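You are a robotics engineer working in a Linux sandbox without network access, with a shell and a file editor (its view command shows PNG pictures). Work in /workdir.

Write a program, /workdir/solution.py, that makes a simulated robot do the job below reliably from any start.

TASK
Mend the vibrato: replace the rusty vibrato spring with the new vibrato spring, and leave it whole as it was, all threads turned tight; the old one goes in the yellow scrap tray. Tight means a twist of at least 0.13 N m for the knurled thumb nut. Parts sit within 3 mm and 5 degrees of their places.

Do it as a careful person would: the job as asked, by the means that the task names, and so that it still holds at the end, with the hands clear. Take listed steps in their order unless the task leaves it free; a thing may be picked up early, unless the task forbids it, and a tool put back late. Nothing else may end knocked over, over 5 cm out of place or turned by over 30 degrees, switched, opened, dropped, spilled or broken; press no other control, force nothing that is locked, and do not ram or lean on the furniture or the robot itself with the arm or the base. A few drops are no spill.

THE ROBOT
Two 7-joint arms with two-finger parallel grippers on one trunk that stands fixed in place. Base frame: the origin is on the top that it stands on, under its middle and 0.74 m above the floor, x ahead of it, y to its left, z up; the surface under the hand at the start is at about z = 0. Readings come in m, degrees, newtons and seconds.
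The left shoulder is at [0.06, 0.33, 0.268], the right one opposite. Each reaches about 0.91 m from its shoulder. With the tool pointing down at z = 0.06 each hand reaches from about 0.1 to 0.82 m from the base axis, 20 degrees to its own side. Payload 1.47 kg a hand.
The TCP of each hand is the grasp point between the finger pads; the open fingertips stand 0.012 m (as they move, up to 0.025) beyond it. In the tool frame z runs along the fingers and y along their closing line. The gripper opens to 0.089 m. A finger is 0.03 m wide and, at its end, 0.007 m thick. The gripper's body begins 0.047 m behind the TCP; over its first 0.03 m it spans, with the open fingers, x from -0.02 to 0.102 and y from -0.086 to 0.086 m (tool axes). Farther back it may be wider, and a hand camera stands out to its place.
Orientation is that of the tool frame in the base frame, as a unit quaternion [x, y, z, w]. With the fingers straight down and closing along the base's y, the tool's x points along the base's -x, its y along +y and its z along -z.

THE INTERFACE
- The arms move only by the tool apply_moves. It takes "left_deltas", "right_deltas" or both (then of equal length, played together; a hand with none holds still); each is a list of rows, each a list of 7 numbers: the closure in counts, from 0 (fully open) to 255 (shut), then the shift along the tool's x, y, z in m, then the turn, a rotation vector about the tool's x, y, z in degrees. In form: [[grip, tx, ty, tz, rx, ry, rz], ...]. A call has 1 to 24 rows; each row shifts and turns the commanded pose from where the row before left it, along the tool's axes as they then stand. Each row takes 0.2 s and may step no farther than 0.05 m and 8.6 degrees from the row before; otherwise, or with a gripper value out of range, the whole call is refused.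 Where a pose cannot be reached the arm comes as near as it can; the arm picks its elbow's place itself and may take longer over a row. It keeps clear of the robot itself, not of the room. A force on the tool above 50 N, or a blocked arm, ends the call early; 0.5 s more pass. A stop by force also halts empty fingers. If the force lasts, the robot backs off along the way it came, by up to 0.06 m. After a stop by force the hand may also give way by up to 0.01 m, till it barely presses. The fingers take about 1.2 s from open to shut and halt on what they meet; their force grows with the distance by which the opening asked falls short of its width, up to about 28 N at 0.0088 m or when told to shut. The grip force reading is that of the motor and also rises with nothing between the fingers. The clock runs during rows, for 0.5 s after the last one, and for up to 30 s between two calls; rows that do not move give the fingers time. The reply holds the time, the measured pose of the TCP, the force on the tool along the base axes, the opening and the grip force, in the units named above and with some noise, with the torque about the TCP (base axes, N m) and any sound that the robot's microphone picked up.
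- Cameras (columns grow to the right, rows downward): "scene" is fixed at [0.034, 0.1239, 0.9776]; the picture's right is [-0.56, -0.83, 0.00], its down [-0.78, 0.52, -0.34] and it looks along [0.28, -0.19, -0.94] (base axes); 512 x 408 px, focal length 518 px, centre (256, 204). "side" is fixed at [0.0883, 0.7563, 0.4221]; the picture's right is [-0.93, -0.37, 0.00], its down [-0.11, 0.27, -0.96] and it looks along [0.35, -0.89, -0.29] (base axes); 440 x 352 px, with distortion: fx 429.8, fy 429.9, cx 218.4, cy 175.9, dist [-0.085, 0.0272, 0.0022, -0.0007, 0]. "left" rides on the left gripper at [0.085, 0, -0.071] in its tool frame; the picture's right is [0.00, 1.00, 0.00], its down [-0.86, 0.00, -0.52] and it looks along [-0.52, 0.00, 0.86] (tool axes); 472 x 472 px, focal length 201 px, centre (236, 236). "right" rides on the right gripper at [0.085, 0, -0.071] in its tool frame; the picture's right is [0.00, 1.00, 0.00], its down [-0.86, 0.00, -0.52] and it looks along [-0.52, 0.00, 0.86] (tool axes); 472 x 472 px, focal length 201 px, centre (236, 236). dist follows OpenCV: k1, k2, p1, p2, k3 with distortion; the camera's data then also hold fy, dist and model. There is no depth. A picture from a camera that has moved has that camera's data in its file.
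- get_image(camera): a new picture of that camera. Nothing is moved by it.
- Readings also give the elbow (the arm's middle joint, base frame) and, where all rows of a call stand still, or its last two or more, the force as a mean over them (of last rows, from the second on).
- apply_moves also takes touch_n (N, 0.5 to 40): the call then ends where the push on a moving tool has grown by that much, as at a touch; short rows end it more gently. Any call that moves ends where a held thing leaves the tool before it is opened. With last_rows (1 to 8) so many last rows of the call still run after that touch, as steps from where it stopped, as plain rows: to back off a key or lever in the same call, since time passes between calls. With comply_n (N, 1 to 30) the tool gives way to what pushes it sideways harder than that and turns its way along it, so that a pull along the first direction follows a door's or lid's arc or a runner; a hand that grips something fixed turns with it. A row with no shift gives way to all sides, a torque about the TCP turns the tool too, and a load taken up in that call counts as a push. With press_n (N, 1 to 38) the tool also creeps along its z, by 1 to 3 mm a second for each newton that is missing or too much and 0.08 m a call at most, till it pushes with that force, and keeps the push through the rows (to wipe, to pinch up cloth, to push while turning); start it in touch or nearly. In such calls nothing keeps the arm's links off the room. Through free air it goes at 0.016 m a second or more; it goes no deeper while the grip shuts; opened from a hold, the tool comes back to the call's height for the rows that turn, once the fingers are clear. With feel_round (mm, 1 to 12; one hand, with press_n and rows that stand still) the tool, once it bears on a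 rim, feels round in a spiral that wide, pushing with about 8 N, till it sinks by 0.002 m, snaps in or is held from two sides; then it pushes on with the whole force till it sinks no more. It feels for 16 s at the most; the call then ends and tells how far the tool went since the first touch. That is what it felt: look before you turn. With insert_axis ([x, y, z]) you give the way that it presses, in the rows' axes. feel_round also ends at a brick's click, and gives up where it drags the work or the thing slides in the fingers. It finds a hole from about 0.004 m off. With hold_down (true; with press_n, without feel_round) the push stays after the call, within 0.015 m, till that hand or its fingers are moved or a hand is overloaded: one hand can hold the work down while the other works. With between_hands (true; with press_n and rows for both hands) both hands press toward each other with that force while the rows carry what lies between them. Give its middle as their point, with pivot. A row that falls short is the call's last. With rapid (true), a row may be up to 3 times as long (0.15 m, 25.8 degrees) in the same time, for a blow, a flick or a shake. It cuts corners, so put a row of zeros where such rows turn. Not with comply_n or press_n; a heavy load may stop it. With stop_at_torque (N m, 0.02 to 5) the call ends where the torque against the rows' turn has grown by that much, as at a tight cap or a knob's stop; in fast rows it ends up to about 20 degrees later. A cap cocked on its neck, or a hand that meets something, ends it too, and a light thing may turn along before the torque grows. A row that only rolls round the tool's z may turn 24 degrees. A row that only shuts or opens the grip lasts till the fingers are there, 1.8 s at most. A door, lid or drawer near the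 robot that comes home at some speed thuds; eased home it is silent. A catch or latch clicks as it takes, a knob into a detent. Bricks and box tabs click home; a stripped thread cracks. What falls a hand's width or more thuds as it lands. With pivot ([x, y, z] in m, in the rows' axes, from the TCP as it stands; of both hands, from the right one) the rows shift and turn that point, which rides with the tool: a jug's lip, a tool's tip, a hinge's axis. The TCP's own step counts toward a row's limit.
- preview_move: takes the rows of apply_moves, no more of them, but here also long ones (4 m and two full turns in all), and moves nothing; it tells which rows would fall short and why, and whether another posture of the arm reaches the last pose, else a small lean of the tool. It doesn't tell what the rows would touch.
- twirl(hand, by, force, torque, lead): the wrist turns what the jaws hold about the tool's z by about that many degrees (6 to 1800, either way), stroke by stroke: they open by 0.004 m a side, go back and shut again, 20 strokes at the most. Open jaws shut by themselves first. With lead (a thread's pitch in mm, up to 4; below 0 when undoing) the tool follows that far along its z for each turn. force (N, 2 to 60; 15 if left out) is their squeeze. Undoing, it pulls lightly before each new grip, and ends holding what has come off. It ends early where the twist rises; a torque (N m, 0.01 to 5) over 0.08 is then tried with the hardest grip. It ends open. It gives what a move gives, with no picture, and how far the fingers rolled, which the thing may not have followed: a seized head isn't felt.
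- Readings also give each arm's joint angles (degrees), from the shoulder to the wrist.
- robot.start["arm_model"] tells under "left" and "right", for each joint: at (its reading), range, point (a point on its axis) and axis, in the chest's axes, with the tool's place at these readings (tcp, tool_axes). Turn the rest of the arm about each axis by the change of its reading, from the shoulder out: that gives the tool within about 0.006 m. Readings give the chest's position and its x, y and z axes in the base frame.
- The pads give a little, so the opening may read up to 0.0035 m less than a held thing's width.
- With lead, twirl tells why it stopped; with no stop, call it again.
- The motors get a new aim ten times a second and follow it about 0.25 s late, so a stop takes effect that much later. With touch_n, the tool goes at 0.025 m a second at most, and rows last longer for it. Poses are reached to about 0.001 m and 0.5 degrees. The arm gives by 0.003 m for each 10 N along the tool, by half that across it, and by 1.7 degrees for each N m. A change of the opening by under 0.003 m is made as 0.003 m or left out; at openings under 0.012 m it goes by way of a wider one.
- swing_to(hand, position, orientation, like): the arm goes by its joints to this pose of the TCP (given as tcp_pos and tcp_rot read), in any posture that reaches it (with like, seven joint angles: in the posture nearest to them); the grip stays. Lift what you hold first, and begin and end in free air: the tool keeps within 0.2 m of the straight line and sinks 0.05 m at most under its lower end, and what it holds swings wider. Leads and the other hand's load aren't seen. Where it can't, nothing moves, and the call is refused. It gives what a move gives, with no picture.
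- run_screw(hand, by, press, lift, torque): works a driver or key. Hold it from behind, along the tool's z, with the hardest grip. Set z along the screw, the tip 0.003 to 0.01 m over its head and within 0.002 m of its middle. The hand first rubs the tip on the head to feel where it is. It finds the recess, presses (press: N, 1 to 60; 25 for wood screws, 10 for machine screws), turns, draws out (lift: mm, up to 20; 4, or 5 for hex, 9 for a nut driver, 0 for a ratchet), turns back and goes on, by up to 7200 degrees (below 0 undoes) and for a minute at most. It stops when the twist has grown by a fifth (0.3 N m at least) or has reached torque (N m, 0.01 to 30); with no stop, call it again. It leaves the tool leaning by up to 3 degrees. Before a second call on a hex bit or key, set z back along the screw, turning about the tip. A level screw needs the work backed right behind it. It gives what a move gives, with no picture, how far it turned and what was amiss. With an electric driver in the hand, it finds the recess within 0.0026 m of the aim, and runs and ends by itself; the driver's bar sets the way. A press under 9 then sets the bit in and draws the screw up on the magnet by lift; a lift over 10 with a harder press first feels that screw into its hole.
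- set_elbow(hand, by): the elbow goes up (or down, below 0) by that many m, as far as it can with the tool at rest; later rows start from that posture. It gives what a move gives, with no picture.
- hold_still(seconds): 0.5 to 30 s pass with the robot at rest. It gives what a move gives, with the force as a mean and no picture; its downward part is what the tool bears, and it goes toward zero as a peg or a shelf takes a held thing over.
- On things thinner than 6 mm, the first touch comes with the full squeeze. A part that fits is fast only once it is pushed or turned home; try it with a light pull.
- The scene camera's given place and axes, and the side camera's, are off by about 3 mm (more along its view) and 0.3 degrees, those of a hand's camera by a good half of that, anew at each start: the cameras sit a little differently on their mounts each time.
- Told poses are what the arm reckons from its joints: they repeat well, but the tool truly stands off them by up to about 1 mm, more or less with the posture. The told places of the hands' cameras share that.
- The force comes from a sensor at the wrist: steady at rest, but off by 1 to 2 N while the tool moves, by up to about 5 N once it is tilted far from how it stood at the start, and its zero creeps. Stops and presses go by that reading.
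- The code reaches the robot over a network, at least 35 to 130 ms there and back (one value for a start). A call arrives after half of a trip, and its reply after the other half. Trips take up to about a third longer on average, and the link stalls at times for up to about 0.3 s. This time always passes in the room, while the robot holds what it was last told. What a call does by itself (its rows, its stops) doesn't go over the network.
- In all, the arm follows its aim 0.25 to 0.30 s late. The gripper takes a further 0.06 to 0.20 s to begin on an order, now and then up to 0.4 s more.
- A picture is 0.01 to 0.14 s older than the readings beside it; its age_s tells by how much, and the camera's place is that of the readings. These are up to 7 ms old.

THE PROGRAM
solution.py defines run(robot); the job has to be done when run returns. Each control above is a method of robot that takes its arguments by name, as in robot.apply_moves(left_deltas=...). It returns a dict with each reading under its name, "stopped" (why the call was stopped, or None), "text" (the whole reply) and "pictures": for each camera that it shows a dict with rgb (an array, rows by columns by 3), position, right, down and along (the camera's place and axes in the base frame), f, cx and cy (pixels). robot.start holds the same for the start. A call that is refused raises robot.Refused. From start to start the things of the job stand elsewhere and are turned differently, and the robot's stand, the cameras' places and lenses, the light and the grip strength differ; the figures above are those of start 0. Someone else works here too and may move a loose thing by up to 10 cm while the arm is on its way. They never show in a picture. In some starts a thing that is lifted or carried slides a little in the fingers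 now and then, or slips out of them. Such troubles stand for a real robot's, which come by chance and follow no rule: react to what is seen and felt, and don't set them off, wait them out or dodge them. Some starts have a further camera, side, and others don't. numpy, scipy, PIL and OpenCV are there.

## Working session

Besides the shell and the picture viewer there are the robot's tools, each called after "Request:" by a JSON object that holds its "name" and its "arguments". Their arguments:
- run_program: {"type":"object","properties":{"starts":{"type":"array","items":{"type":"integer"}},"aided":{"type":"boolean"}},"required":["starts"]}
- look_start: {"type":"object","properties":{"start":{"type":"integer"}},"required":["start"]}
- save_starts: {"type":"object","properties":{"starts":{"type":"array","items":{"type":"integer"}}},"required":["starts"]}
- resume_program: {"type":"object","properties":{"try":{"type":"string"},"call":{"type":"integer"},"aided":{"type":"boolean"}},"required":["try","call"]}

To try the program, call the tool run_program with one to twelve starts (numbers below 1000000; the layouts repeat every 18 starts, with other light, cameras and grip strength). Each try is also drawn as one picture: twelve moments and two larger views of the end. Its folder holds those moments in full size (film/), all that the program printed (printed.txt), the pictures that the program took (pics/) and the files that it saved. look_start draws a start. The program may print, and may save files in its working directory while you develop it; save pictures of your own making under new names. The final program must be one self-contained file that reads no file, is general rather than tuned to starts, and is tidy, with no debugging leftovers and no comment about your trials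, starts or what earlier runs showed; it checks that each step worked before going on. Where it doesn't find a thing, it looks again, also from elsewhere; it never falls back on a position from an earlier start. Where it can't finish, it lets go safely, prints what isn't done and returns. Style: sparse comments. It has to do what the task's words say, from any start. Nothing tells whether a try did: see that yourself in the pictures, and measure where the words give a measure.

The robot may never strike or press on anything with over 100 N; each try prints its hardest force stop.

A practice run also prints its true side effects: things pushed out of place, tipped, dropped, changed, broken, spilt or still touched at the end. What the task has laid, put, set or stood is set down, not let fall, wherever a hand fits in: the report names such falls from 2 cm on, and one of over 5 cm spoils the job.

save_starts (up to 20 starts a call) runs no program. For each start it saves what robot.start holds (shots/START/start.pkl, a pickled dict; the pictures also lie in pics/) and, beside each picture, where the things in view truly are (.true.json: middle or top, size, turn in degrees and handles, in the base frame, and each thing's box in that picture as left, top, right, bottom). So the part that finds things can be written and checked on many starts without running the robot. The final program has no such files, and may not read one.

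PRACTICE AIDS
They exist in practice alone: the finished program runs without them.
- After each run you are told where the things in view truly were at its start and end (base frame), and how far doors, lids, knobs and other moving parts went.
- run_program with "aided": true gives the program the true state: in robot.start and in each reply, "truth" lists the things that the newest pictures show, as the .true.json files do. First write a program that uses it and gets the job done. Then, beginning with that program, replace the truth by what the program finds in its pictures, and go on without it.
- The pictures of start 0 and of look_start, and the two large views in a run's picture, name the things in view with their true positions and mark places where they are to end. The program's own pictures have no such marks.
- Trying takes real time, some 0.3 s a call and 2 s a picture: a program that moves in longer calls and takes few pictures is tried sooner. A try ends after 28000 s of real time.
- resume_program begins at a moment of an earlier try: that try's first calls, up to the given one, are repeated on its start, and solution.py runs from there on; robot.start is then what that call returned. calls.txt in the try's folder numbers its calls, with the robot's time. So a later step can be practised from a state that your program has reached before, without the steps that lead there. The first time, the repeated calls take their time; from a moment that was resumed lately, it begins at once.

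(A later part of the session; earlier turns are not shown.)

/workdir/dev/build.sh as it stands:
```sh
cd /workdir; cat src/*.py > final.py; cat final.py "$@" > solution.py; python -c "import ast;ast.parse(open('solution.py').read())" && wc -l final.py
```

```bash
cd /workdir; cat src/d_job.py
```

```text
# ---------------------------------------------------------------- the job

# Boxes (x0, x1, y0, y1, top) in the vibrato's frame; later ones lie over earlier ones.
WORKPLACE = [(-0.059, 0.161, -0.29, 0.31, BOARD_Z), (-0.036, 0.108, -0.048, 0.048, 0.024),
             (-0.002, 0.074, -0.092, 0.092, 0.024), (-0.024, 0.096, -0.08, 0.08, BLOCK_Z),
             (-0.02, 0.087, -0.07, 0.055, PLATE_Z), (-0.006, 0.09, 0.03, 0.048, 0.052),
             (-0.008, 0.092, -0.046, -0.03, 0.058), (-0.008, 0.008, -0.046, -0.03, 0.07),
             (-0.007, 0.007, -0.007, 0.007, STUD_Z), (-0.018, -0.002, 0.172, 0.188, 0.028),
             (0.095, 0.125, 0.266, 0.274, 0.02), (0.21, 1, -0.4, 0.4, 0.05), (0.25, 1, -0.4, 0.4, 0.15)]
ARM_REST = (0.11, 0.155)
NUT_SPOTS = [(0.065, 0.125), (0.055, 0.17), (0.135, 0.07), (0.05, 0.22), (0.135, -0.07)]
SPRING_SPOTS = [(0.13, -0.13), (0.07, -0.14), (0.0, -0.14), (0.135, -0.08), (0.13, -0.2), (0.135, 0.07)]
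ATTEMPTS = 7


class Job:
    def __init__(self, robot):
        self.robot = robot
        self.left, self.right = Hand(robot, "left"), Hand(robot, "right")
        self.block = self.tray = None
        self.stack = [OLD_SPRING, ARM, WASHER, NUT]
        self.loose = {}

    # ---- room

    def other(self, hand):
        return self.right if hand is self.left else self.left

    def use(self, hand):
        self.other(hand).rest()
        return hand

    def hand_for(self, point, swap=False):
        hand = self.left if self.block.local(point)[1] > -0.05 else self.right
        return self.use(self.other(hand) if swap else hand)

    def work_yaw(self, hand):
        return self.block.angle + 90 * hand.side

    def heights(self, points, without=None):
        """Height of whatever stands under these points."""
        boxes = [(self.block, box) for box in WORKPLACE]
        if self.tray:
            boxes += [(self.tray, (-0.051, 0.051, -0.044, 0.044, 0.036)), (self.tray, (-0.044, 0.044, -0.037, 0.037, TRAY_Z))]
        mounted = {part: Sighting(self.block.at([0, 0, part.seat + part.height / 2]), 0, self.block.angle + 90) for part in self.stack}
        for part, seen in {**self.loose, **mounted}.items():
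            if part is not without:
                ends = (-0.05, 0.136) if part is ARM else (-part.radius, part.radius)
                top = seen.centre[2] + (part.radius if seen.lean > 45 else part.height / 2)
                boxes.append((Frame(seen.centre, seen.heading), (*ends, -part.radius, part.radius, top)))
        tops = np.zeros(np.shape(points)[:-1])
        for frame, (*bounds, top) in boxes:
            tops = np.where(inside(frame.local(points), *bounds), top if top == TRAY_Z else np.maximum(tops, top), tops)
        return tops

    def choose(self, hand, options, opening, part):
        """The pose, of (pose, cost) pairs, that best keeps the gripper clear and lies within reach."""
        def cost(option):
            pose, own = option
            points = pose.position + pose.rotation.apply(gripper_points(opening))
            room = points[:, 2] - self.heights(points, part)
            wrist = pose.position + pose.rotation.apply([0, 0, -0.24])
            cramped = max(0, 0.215 - gap(wrist, hand.column))
            twisted = max(0, abs(pose.yaw - hand.easy_yaw(pose.position)) - 110)
            return own + 10000 * max(0, -room.min()) + 20 * np.sum(np.maximum(0, 0.01 - room)) + 300 * cramped + twisted / 10

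        for pose, _ in sorted(options, key=cost)[:12]:
            if hand.can_reach(pose):
                return pose
        raise Setback(f"the {hand.name} hand has no way to get at the {part.name}")

    # ---- finding things

    def scene(self):
        self.left.rest()
        self.right.rest()
        return View(self.robot.get_image(camera="scene")["pictures"]["scene"])

    def look_at(self, hand, point, ahead=0.045, aside=0.0, z=CRUISE_Z, yaw=None):
        yaw = self.work_yaw(hand) if yaw is None else yaw
        position = flat(point, z) - Pose(point, yaw).rotation.apply([ahead, aside, 0])
        away = flat(position - hand.column)
        position += away * max(0, 0.2 / np.linalg.norm(away) - 1)
        if not hand.held:
            hand.rise()
            hand.set_opening(0.0888, wait=False)
        hand.rise()
        for stage in hand.route(hand.pose(position, yaw)):
            hand.move(stage)
        return hand.look()

    def surveys(self, hands):
        """Pictures of the whole workplace, from one place after another."""
        yield self.scene()
        for hand in hands:
            for x, y in ((0.24, 0.16), (0.24, -0.04), (0.34, 0.32)):
                yield self.look_at(self.use(hand), (x, y * hand.side), 0.04, 0, 0.24, 90 * hand.side)

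    def find_block(self):
        for view in self.surveys((self.left, self.right)):
            frame, score = match(view, wood, BLOCK_PATTERN, (0.3, 0), 0.4, BLOCK_Z)
            if score < 0.35:
                continue
            for guess in (frame, Frame(frame.at([0.072, 0, 0]), frame.angle + 180)):
                self.block, _ = fit_block(view, guess)
                close = self.look_at(self.use(self.left), self.block.origin, 0.02, 0, 0.15, 90)
                for spot in NUT.spots([close], self.block.origin, 0.025, [NUT.top - 0.005]):
                    self.block, quality = fit_block(close, Frame(flat(spot.centre), self.block.angle))
                    if quality > 0.35:
                        return
        raise Unfinished("the vibrato was not found")

    def calibrate(self, hand):
        """Finds how the hand's camera sits on its mount, from three looks at the nut and the block."""
        hand.lens_error = np.zeros(3)
        views, turns, seen = [], [], []
        nut = flat(self.block.origin, NUT.top - NUT.height / 2)
        for turn in (90, 0, -90):
            view = self.look_at(hand, nut, 0.01, 0, 0.125, hand.easy_yaw(nut) + turn * hand.side)
            share = NUT.overlap(view, nut)
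            place, _ = climb(lambda p: share(flat(p, nut[2]), UP), nut[:2], [0.003, 0.003])
            views.append(view)
            turns.append(hand.rotation.as_matrix())
            seen.append(place)
        system = np.vstack([np.hstack([np.eye(2), turn[:2, :2]]) for turn in turns])
        x, y, *lateral = np.linalg.lstsq(system, np.concatenate(seen), rcond=None)[0]
        eyes = [view.eye for view in views]

        def error(values):
            return np.array([values[3] - 0.65 * values[5], values[4], values[5]])

        def score(values, reach):
            for view, eye, turn in zip(views, eyes, turns):
                view.eye = eye - turn @ error(values)
            return np.mean([block_edge(view, values, reach) + NUT.rim_edge(view, flat(values, nut[2])) for view in views])

        values, quality = fit_edges(score, [x, y, self.block.angle, *lateral, 0], [0.0006, 0.0006, 1, 0.0006, 0.0006, 0.003])
        if quality < 0.7 or np.linalg.norm(error(values)) > 0.01:
            raise Setback(f"the {hand.name} camera's looks at the nut do not agree")
        hand.lens_error = error(values)
        self.block = Frame(flat(values), values[2])

    def register(self, hand):
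        """Measures the vibrato's place anew, from over the stud."""
        for ahead, z in ((0.0, CRUISE_Z), (0.04, 0.18)):
            view = self.look_at(hand, self.block.origin, ahead, 0, z)
            block, quality = fit_block(view, self.block)
            if quality < 0.42:
                block, quality = fit_block(view, match(view, wood, BLOCK_PATTERN, self.block.origin, 0.25, BLOCK_Z,
                                                       self.block.angle + np.arange(-40, 41, 4))[0])
            if quality >= 0.42:
                self.block = block
                return view
        raise Setback("the vibrato could not be measured")

    def find_tray(self, hand=None):
        def views():
            if self.tray and hand:
                yield self.look_at(hand, self.tray.origin, 0.085, 0, 0.15)
            yield from self.surveys([hand] if hand else [])

        for view in views():
            tray, score = match(view, yellow, TRAY_PATTERN, self.block.origin, 0.45, 0.028, range(0, 180, 5))
            if score > 0.7:
                self.tray = tray
                return True
        return False

    def within_reach(self, point):
        return 0.0 < point[0] and self.block.local(point)[0] < 0.24 and min(
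            gap(point, hand.column) for hand in (self.left, self.right)) > 0.09

    def leads(self, part):
        """Places at which to look for a loose part, the likeliest first."""
        def spots(view, near, half):
            found = [s for s in part.spots([view], near, half, [0.02]) if self.within_reach(s.centre)][:12]
            return sorted(found, key=lambda s: self.heights(s.centre, part) > 0.025)[:4]

        last = self.loose.pop(part, None)
        if last:
            yield last
            yield from spots(self.look_at(self.hand_for(last.centre), last.centre, 0.05, 0, 0.2), last.centre, 0.2)
        for view in self.surveys((self.left, self.right)):
            yield from spots(view, self.block.origin, 0.45)

    def inspect(self, hand, part, lead):
        point = lead.centre + (0.02 * direction(lead.heading) if part is ARM else 0)
        views = [self.look_at(hand, point, 0.045, aside) for aside in (-0.04, 0.04)]
        if part is ARM and lead.quality:
            seen = part.examine(views, lead)
            if seen and seen.quality > 0.5:
                return seen
        for guess, _ in zip(part.spots(views, lead.centre, 0.035, np.arange(0.005, 0.095, 0.008)), range(6)):
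            seen = part.examine(views, guess)
            if seen and -0.005 < seen.centre[2] < 0.1:
                return seen
        return None

    def find(self, part, swap=False):
        tried = []
        for lead in self.leads(part):
            if all(gap(lead.centre, place) > 0.02 for place in tried):
                tried.append(lead.centre)
                hand = self.hand_for(lead.centre, swap)
                seen = self.inspect(hand, part, lead)
                if seen:
                    if part is not ARM and seen.lean > 60:
                        seen.centre[2] = max(seen.centre[2], self.heights(seen.centre) + part.radius)
                    self.loose[part] = seen
                    return hand, seen
        raise Unfinished(f"the {part.name} was not found")

    # ---- handling parts

    def grasp(self, hand, part, seen):
        """Picks a loose part up; tells whether it now sits squarely in the fingers."""
        to_stand = seen.lean > 55 and part is not OLD_SPRING
        opening = 2 * part.radius + 0.013
        offset = [-0.004 * to_stand, 0, TIP - part.bite]
        headings = (seen.heading + np.array([0, 180]) if seen.lean > 12 or part is ARM
                    else self.work_yaw(hand) + np.arange(0, 360, 30))
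        tilts = {18: 0, 9: 1, 0: 2} if to_stand else {0: 0, 14: 8, -14: 8}
        options = [(hand.pose(seen.centre - Pose(seen.centre, yaw, tilt).rotation.apply(offset), yaw, tilt),
                    cost + abs(wrap(yaw - self.work_yaw(hand))) / 100) for yaw in headings for tilt, cost in tilts.items()]
        goal = self.choose(hand, options, opening, part)
        hand.set_opening(opening, wait=False)
        hand.travel(goal.at_height(CRUISE_Z))
        hand.approach(goal, part.bite + part.radius + 0.005)
        if hand.position[2] > goal.position[2] + part.bite + 0.0015:
            raise Setback(f"the fingers met something on their way to the {part.name}")
        hand.grip(part, seen.centre, goal.tilt - 72 * to_stand)
        hand.handle = wrap(seen.heading - goal.yaw)
        hand.rise(stride=0.01)
        return seen.lean < (4 if part is ARM else 12) and goal.tilt == 0

    def take_from_stud(self, hand, part):
        opening = 2 * part.radius + 0.012
        self.register(hand)
        centre = self.block.at([0, 0, part.seat + part.height / 2])
        goal = hand.pose(centre + UP * (TIP - part.bite), self.work_yaw(hand))
        hand.set_opening(opening)
        if hand.approach(goal, 0.016) and hand.position[2] > goal.position[2] + 0.002:
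            raise Setback(f"the fingers met something on their way to the {part.name}")
        if part is NUT:
            self.unscrew(hand)
            centre = hand.position - UP * 0.021
        self.stack.remove(part)
        self.loose[part] = Sighting(centre, 0, self.block.angle + 90)
        hand.grip(part, centre)
        hand.handle = 90 - 90 * hand.side
        hand.rise(stride=0.006)

    def unscrew(self, hand):
        for _ in range(6):
            if "come off" in hand.twirl(-1500):
                return
        raise Unfinished("the thumb nut does not come off")

    def set_down(self, hand, places):
        """Sets the held part down at one of the places, whichever is freest."""
        part, tilt = hand.held, hand.upright_tilt
        yaws = [self.block.angle + 90 - hand.handle] if part is ARM else self.work_yaw(hand) + np.arange(0, 360, 30)
        options = []
        for rank, place in enumerate(places):
            under = self.heights(grid_round(place, part.radius + 0.004, 0), part)
            centre = flat(place, self.heights(place, part) + part.height / 2 + 0.003 * (abs(tilt) > 30))
            crowded = 100 * (under.max() > centre[2] - part.height / 2 + 0.001)
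            options += [(hand.carrying(centre, yaw, tilt), rank + crowded + abs(wrap(yaw - self.work_yaw(hand))) / 100)
                        for yaw in yaws]
        goal = self.choose(hand, options, 2 * part.radius + 0.012, part)
        hand.travel(goal.at_height(CRUISE_Z))
        if not hand.move(goal.at_height(goal.position[2] + 0.012), 0.005, touch_n=3):
            if not hand.lower(goal.at_height(goal.position[2] - 0.018)):
                raise Setback(f"nothing took the weight of the {part.name}")
        centre = hand.position + hand.rotation.apply(hand.offset)
        hand.release()
        self.loose[part] = Sighting(centre, 0, goal.yaw + hand.handle, 1.0)
        hand.rise()

    def park(self, hand):
        part = hand.held
        spots = [ARM_REST] if part is ARM else NUT_SPOTS if part in (NUT, WASHER) else SPRING_SPOTS
        places = [self.block.at([*spot, 0]) for spot in spots]
        nut = self.loose.get(NUT)
        if part is WASHER and nut and nut.lean == 0:
            # On the nut the washer stands clear of the board and is easy to grip again.
            places.insert(0, nut.centre)
        self.set_down(hand, places)

    def fetch(self, part, swap):
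        """Gets a loose part squarely into a hand, setting it down and taking it anew if need be."""
        for _ in range(4):
            hand, seen = self.find(part, swap)
            if self.grasp(hand, part, seen):
                return hand
            self.park(hand)
            swap = False
        raise Setback(f"the {part.name} does not come to stand straight")

    def stack_height(self, hand):
        """Feels, with the fingertips astride the stud, how high the parts on it reach."""
        hand.rise(0.118)
        hand.set_opening(0.013)
        goal = hand.pose(self.block.at([0, 0, 0.05 + TIP]), self.work_yaw(hand))
        hand.reach(goal.at_height(0.118), 0.001)
        hand.move(goal, 0.003, touch_n=3)
        height = hand.position[2] - TIP
        hand.rise()
        return height

    def seat(self, hand, level):
        """Works the held part down the stud until the TCP is at the level; tells how far it stays above."""
        start, feels = hand.goal, 0
        for _ in range(8):
            before = hand.position[2]
            hand.lower(hand.goal.at_height(level - 0.006), 4)
            if hand.position[2] < level + 0.0015:
                break
            if before - hand.position[2] < 0.001:
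                feels += 1
                if feels > 2:
                    break
                hand.feel_for_hole()
        return hand.position[2] - level

    def put_on_stud(self, hand):
        part = hand.held
        view = self.register(hand)
        seat = self.block.at([0, 0, part.seat + part.height / 2 + 0.006 * (part is NUT)])
        yaw = self.block.angle + 90 - hand.handle if part is ARM else self.work_yaw(hand)
        goal = hand.carrying(seat, yaw)
        entry = goal.position[2] + STUD_Z - seat[2] + part.height / 2
        hand.travel(goal.at_height(CRUISE_Z))
        hand.reach(goal.at_height(min(entry + 0.006, CRUISE_Z)), 0.0004, 0.01)
        short = self.seat(hand, goal.position[2])
        if short > (0.002 if part is NUT else 0.008):
            hand.rise(stride=0.006)
            self.park(hand)
            raise Setback(f"the {part.name} did not go onto the stud")
        self.loose.pop(part, None)
        self.stack.append(part)
        if part is not NUT:
            hand.release()

    def tighten(self, hand):
        for _ in range(6):
            if "torque" in hand.twirl(1500, torque=0.2):
                return
        raise Unfinished("the thumb nut does not draw tight")

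    # ---- steps

    def persist(self, step, *parts):
        for attempt in range(ATTEMPTS):
            try:
                return step(*parts, swap=attempt % 3 == 2)
            except (Setback, self.robot.Refused) as setback:
                print(f"{setback}; trying again")
                self.recover()
        raise Unfinished("too many attempts failed")

    def recover(self):
        for hand in (self.left, self.right):
            if hand.resting:
                continue
            if hand.held:
                self.let_go(hand)
            elif hand.position[2] < CRUISE_Z - 0.01 and hand.reading("opening") > 0.015 and hand.closure > 180:
                hand.release()
            hand.rise()

    def let_go(self, hand):
        part = hand.held
        try:
            hand.lower(hand.goal.at_height(TIP))
            self.loose[part] = Sighting(hand.position + hand.rotation.apply(hand.offset))
            hand.release()
        except Setback:
            hand.adopt_pose()

    def prepare(self, swap):
        for hand in (self.left, self.right) if swap else (self.right, self.left):
            if not hand.resting:
                hand.unfold()
        self.find_block()
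        for hand in (self.left, self.right):
            self.calibrate(self.use(hand))
        self.find_tray()

    def hold(self, part, swap):
        """Takes a part that is to come off, from the stud or from where it fell."""
        if part in self.stack:
            hand = self.use(self.right if (part is OLD_SPRING) != swap else self.left)
            self.take_from_stud(hand, part)
            return hand, True
        hand, seen = self.find(part, swap)
        return hand, self.grasp(hand, part, seen)

    def remove(self, part, swap):
        self.park(self.hold(part, swap)[0])

    def in_tray(self, point):
        return bool(inside(self.tray.local(point), -0.045, 0.045, -0.038, 0.038)) and point[2] < 0.04

    def scrap(self, part, swap):
        hand, _ = self.hold(part, swap)
        for _ in range(3):
            before = self.tray
            if not self.find_tray(hand):
                raise Unfinished("the scrap tray was not found")
            if before and gap(before.origin, self.tray.origin) < 0.02:
                break
        self.set_down(hand, [self.tray.at([x, 0, 0]) for x in (0, -0.015, 0.015)])
        hand, seen = self.find(part)
        if not (self.find_tray(hand) and self.in_tray(seen.centre)):
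            raise Setback("the rusty spring is not in the tray")

    def mount(self, part, swap):
        hand = self.fetch(part, swap)
        self.put_on_stud(hand)
        if part is NUT:
            self.tighten(hand)
        height = self.stack_height(hand)
        if abs(height - part.top) > 0.0018:
            self.stack.remove(part)
            raise Setback(f"the {part.name} is not seated")

    def run(self):
        steps = [("find the vibrato", self.prepare), ("take off the thumb nut", self.remove, NUT),
                 ("take off the washer", self.remove, WASHER), ("take off the arm", self.remove, ARM),
                 ("put the rusty spring in the tray", self.scrap, OLD_SPRING),
                 ("fit the new spring", self.mount, NEW_SPRING), ("refit the arm", self.mount, ARM),
                 ("refit the washer", self.mount, WASHER), ("tighten the thumb nut", self.mount, NUT)]
        try:
            while steps:
                self.persist(*steps[0][1:])
                steps.pop(0)
            print("The vibrato is mended.")
        except Unfinished as reason:
            print(f"Stopped: {reason}. Not done: {', '.join(step[0] for step in steps)}.")
        self.recover()
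        self.left.rest()
        self.right.rest()


def run(robot):
    Job(robot).run()
```

```bash
cd /workdir; sh dev/build.sh dev/tail.py
```

```text
1077 final.py
```

Request:
{"name": "run_program", "arguments": {"starts": [0,1], "aided": true}}

```text
start 0: the program crashed; ended at 3 s after 1 calls; force stops 0; side effects: none; picture: runs/012_start0/film.png
truly, at the start (base frame, m): new vibrato spring middle [0.208, -0.142, 0.013], turned -145.0 degrees; vibrato arm middle [0.282, 0.073, 0.066], turned -90.0 degrees; fibre washer middle [0.282, 0.03, 0.072], turned -90.0 degrees; knurled thumb nut middle [0.282, 0.03, 0.079], turned -90.0 degrees; rusty vibrato spring middle [0.282, 0.03, 0.048], turned -90.0 degrees; scrap tray top [0.303, -0.205, 0.016], turned -90.0 degrees; yellow scrap tray middle [0.303, -0.205, 0.024], turned -90.0 degrees; vibrato tailpiece middle [0.318, 0.03, 0.048], turned -90.0 degrees; vibrato leaflet middle [0.608, 0.068, 0.133], turned -85.0 degrees; grey work board middle [0.333, 0.04, 0.012], turned -90.0 degrees
truly, at the end (base frame, m): new vibrato spring middle [0.208, -0.142, 0.013], turned -145.0 degrees; vibrato arm middle [0.282, 0.073, 0.066], turned -90.0 degrees; fibre washer middle [0.282, 0.03, 0.072], turned -90.0 degrees; knurled thumb nut middle [0.282, 0.03, 0.079], turned -90.0 degrees; rusty vibrato spring middle [0.282, 0.03, 0.048], turned -90.0 degrees; scrap tray top [0.303, -0.205, 0.016], turned -90.0 degrees; polishing cloth middle [0.196, -0.53, 0.018], its own corners [[0.13, -0.466, 0.001], [0.102, -0.546, 0.023], [0.252, -0.526, 0.001], [0.221, -0.424, 0.001]], 25% lying open; vibrato tailpiece middle [0.318, 0.03, 0.048], turned -90.0 degrees; vibrato leaflet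 middle [0.608, 0.068, 0.133], turned -85.0 degrees; grey work board middle [0.333, 0.04, 0.012], turned -90.0 degrees; yellow scrap tray middle [0.303, -0.205, 0.024], turned -90.0 degrees
Traceback (most recent call last):
  File "solution.py", line 1140, in run
    try: Job(Spy(robot)).run()
         ~~~~~~~~~~~~~~~~~~~^^
  File "solution.py", line 1066, in run
    self.persist(*steps[0][1:])
    ~~~~~~~~~~~~^^^^^^^^^^^^^^^
  File "solution.py", line 986, in persist
    return step(*parts, swap=attempt % 3 == 2)
  File "solution.py", line 1014, in prepare
    hand.unfold()
    ~~~~~~~~~~~^^
  File "solution.py", line 618, in unfold
    self.accept(self.robot.swing_to(hand=self.name, position=goal.position.tolist(),
                ~~~~~~~~~~~~~~~~~~~^^^^^^^^^^^^^^^^^^^^^^^^^^^^^^^^^^^^^^^^^^^^^^^^^
  File "solution.py", line 1104, in f
    log(Spy.n, '  ', h[0], r['time_s'], name[:5], len(k.get(h + '_deltas', [])), o or '', r[h + '_tcp_pos'], 'F', r[h + '_contact_force'], 'op', r[h + '_opening'], 'J', [int(j) for j in r[h + '_joint angles']], (r['stopped'] or '')[:85], ex or '')
    ~~~^^^^^^^^^^^^^^^^^^^^^^^^^^^^^^^^^^^^^^^^^^^^^^^^^^^^^^^^^^^^^^^^^^^^^^^^^^^^^^^^^^^^^^^^^^^^^^^^^^^^^^^^^^^^^^^^^^^^^^^^^^^^^^^^^^^^^^^^^^^^^^^^^^^^^^^^^^^^^^^^^^^^^^^^^^^^^^^^^^^^^^^^^^^^^^^^^^^^^^^^^^^^^^^^^^^^^^^^^^^^^^^^^^^^^^^^^^^^^^^^
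  File "solution.py", line 1084, in log
    def log(*a): print(*a, file=_LOG, flush=True)
                 ~~~~~^^^^^^^^^^^^^^^^^^^^^^^^^^^
TypeError: print() got an unexpected keyword argument 'file'

During handling of the above exception, another exception occurred:

Traceback (most recent call last):
  File "solution.py", line 1141, in run
    except Exception: log(traceback.format_exc()); raise
                      ~~~^^^^^^^^^^^^^^^^^^^^^^^^
  File "solution.py", line 1084, in log
    def log(*a): print(*a, file=_LOG, flush=True)
                 ~~~~~^^^^^^^^^^^^^^^^^^^^^^^^^^^
TypeError: print() got an unexpected keyword argument 'file'

start 1: the program crashed; ended at 3 s after 1 calls; force stops 0; side effects: none; picture: runs/012_start1/film.png
truly, at the start (base frame, m): new vibrato spring middle [0.126, -0.115, 0.013], turned -8.0 degrees; vibrato arm middle [0.232, 0.073, 0.066], turned -90.0 degrees; fibre washer middle [0.232, 0.03, 0.072], turned -90.0 degrees; knurled thumb nut middle [0.232, 0.03, 0.079], turned -90.0 degrees; rusty vibrato spring middle [0.232, 0.03, 0.048], turned -90.0 degrees; scrap tray top [0.253, -0.205, 0.016], turned -90.0 degrees; vibrato leaflet middle [0.568, 0.077, 0.133], turned -89.0 degrees; yellow scrap tray middle [0.253, -0.205, 0.024], turned -90.0 degrees; vibrato tailpiece middle [0.268, 0.03, 0.048], turned -90.0 degrees; grey work board middle [0.283, 0.04, 0.012], turned -90.0 degrees
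truly, at the end (base frame, m): new vibrato spring middle [0.126, -0.115, 0.013], turned -8.0 degrees; vibrato arm middle [0.232, 0.073, 0.066], turned -90.0 degrees; fibre washer middle [0.232, 0.03, 0.072], turned -90.0 degrees; knurled thumb nut middle [0.232, 0.03, 0.079], turned -90.0 degrees; rusty vibrato spring middle [0.232, 0.03, 0.048], turned -90.0 degrees; scrap tray top [0.253, -0.205, 0.016], turned -90.0 degrees; vibrato leaflet middle [0.568, 0.077, 0.133], turned -89.0 degrees; vibrato tailpiece middle [0.268, 0.03, 0.048], turned -90.0 degrees; grey work board middle [0.283, 0.04, 0.012], turned -90.0 degrees; polishing cloth middle [0.146, -0.53, 0.018], its own corners [[0.08, -0.466, 0.001], [0.052, -0.546, 0.023], [0.202, -0.526, 0.001], [0.171, -0.424, 0.001]], 25% lying open; yellow scrap tray middle [0.253, -0.205, 0.024], turned -90.0 degrees
Traceback (most recent call last):
  File "solution.py", line 1140, in run
    try: Job(Spy(robot)).run()
         ~~~~~~~~~~~~~~~~~~~^^
  File "solution.py", line 1066, in run
    self.persist(*steps[0][1:])
    ~~~~~~~~~~~~^^^^^^^^^^^^^^^
  File "solution.py", line 986, in persist
    return step(*parts, swap=attempt % 3 == 2)
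  File "solution.py", line 1014, in prepare
    hand.unfold()
    ~~~~~~~~~~~^^
  File "solution.py", line 618, in unfold
    self.accept(self.robot.swing_to(hand=self.name, position=goal.position.tolist(),
                ~~~~~~~~~~~~~~~~~~~^^^^^^^^^^^^^^^^^^^^^^^^^^^^^^^^^^^^^^^^^^^^^^^^^
  File "solution.py", line 1104, in f
    log(Spy.n, '  ', h[0], r['time_s'], name[:5], len(k.get(h + '_deltas', [])), o or '', r[h + '_tcp_pos'], 'F', r[h + '_contact_force'], 'op', r[h + '_opening'], 'J', [int(j) for j in r[h + '_joint angles']], (r['stopped'] or '')[:85], ex or '')
    ~~~^^^^^^^^^^^^^^^^^^^^^^^^^^^^^^^^^^^^^^^^^^^^^^^^^^^^^^^^^^^^^^^^^^^^^^^^^^^^^^^^^^^^^^^^^^^^^^^^^^^^^^^^^^^^^^^^^^^^^^^^^^^^^^^^^^^^^^^^^^^^^^^^^^^^^^^^^^^^^^^^^^^^^^^^^^^^^^^^^^^^^^^^^^^^^^^^^^^^^^^^^^^^^^^^^^^^^^^^^^^^^^^^^^^^^^^^^^^^^^^^
  File "solution.py", line 1084, in log
    def log(*a): print(*a, file=_LOG, flush=True)
                 ~~~~~^^^^^^^^^^^^^^^^^^^^^^^^^^^
TypeError: print() got an unexpected keyword argument 'file'

During handling of the above exception, another exception occurred:

Traceback (most recent call last):
  File "solution.py", line 1141, in run
    except Exception: log(traceback.format_exc()); raise
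                      ~~~^^^^^^^^^^^^^^^^^^^^^^^^
  File "solution.py", line 1084, in log
    def log(*a): print(*a, file=_LOG, flush=True)
                 ~~~~~^^^^^^^^^^^^^^^^^^^^^^^^^^^
TypeError: print() got an unexpected keyword argument 'file'
```

```bash
cd /workdir; sed -i 's/^def log(\*a): print(\*a, file=_LOG, flush=True)/def log(*a): _print(*a, file=_LOG, flush=True)/' dev/tail.py; sh dev/build.sh dev/tail.py
```

```text
1077 final.py
```

Request:
{"name": "run_program", "arguments": {"starts": [0], "aided": true}}

```text
start 0: the program ran to its end; ended at 502 s after 222 calls; force stops 0; side effects: none; picture: runs/013_start0/film.png
truly, at the start (base frame, m): new vibrato spring middle [0.208, -0.142, 0.013], turned -145.0 degrees; vibrato arm middle [0.282, 0.073, 0.066], turned -90.0 degrees; fibre washer middle [0.282, 0.03, 0.072], turned -90.0 degrees; knurled thumb nut middle [0.282, 0.03, 0.079], turned -90.0 degrees; rusty vibrato spring middle [0.282, 0.03, 0.048], turned -90.0 degrees; scrap tray top [0.303, -0.205, 0.016], turned -90.0 degrees; yellow scrap tray middle [0.303, -0.205, 0.024], turned -90.0 degrees; vibrato tailpiece middle [0.318, 0.03, 0.048], turned -90.0 degrees; vibrato leaflet middle [0.608, 0.068, 0.133], turned -85.0 degrees; grey work board middle [0.333, 0.04, 0.012], turned -90.0 degrees
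truly, at the end (base frame, m): new vibrato spring middle [0.208, -0.142, 0.013], turned -145.0 degrees; vibrato arm middle [0.392, 0.23, 0.017], turned -90.0 degrees; fibre washer middle [0.348, 0.155, 0.025], turned -90.0 degrees; knurled thumb nut middle [0.348, 0.156, 0.018], turned 60.0 degrees; rusty vibrato spring middle [0.309, -0.208, 0.029], turned -90.0 degrees; scrap tray top [0.303, -0.205, 0.016], turned -90.0 degrees; polishing cloth middle [0.196, -0.53, 0.018], its own corners [[0.13, -0.466, 0.001], [0.102, -0.546, 0.023], [0.252, -0.526, 0.001], [0.221, -0.424, 0.001]], 25% lying open; yellow scrap tray middle [0.303, -0.205, 0.024], turned -90.0 degrees
361 the grip missed the new spring; trying again
381 the grip missed the new spring; trying again
407 the grip missed the new spring; trying again
434 the grip missed the new spring; trying again
451 the grip missed the new spring; trying again
474 the grip missed the new spring; trying again
498 the grip missed the new spring; trying again
499 Stopped: too many attempts failed. Not done: fit the new spring, refit the arm, refit the washer, tighten the thumb nut.
```

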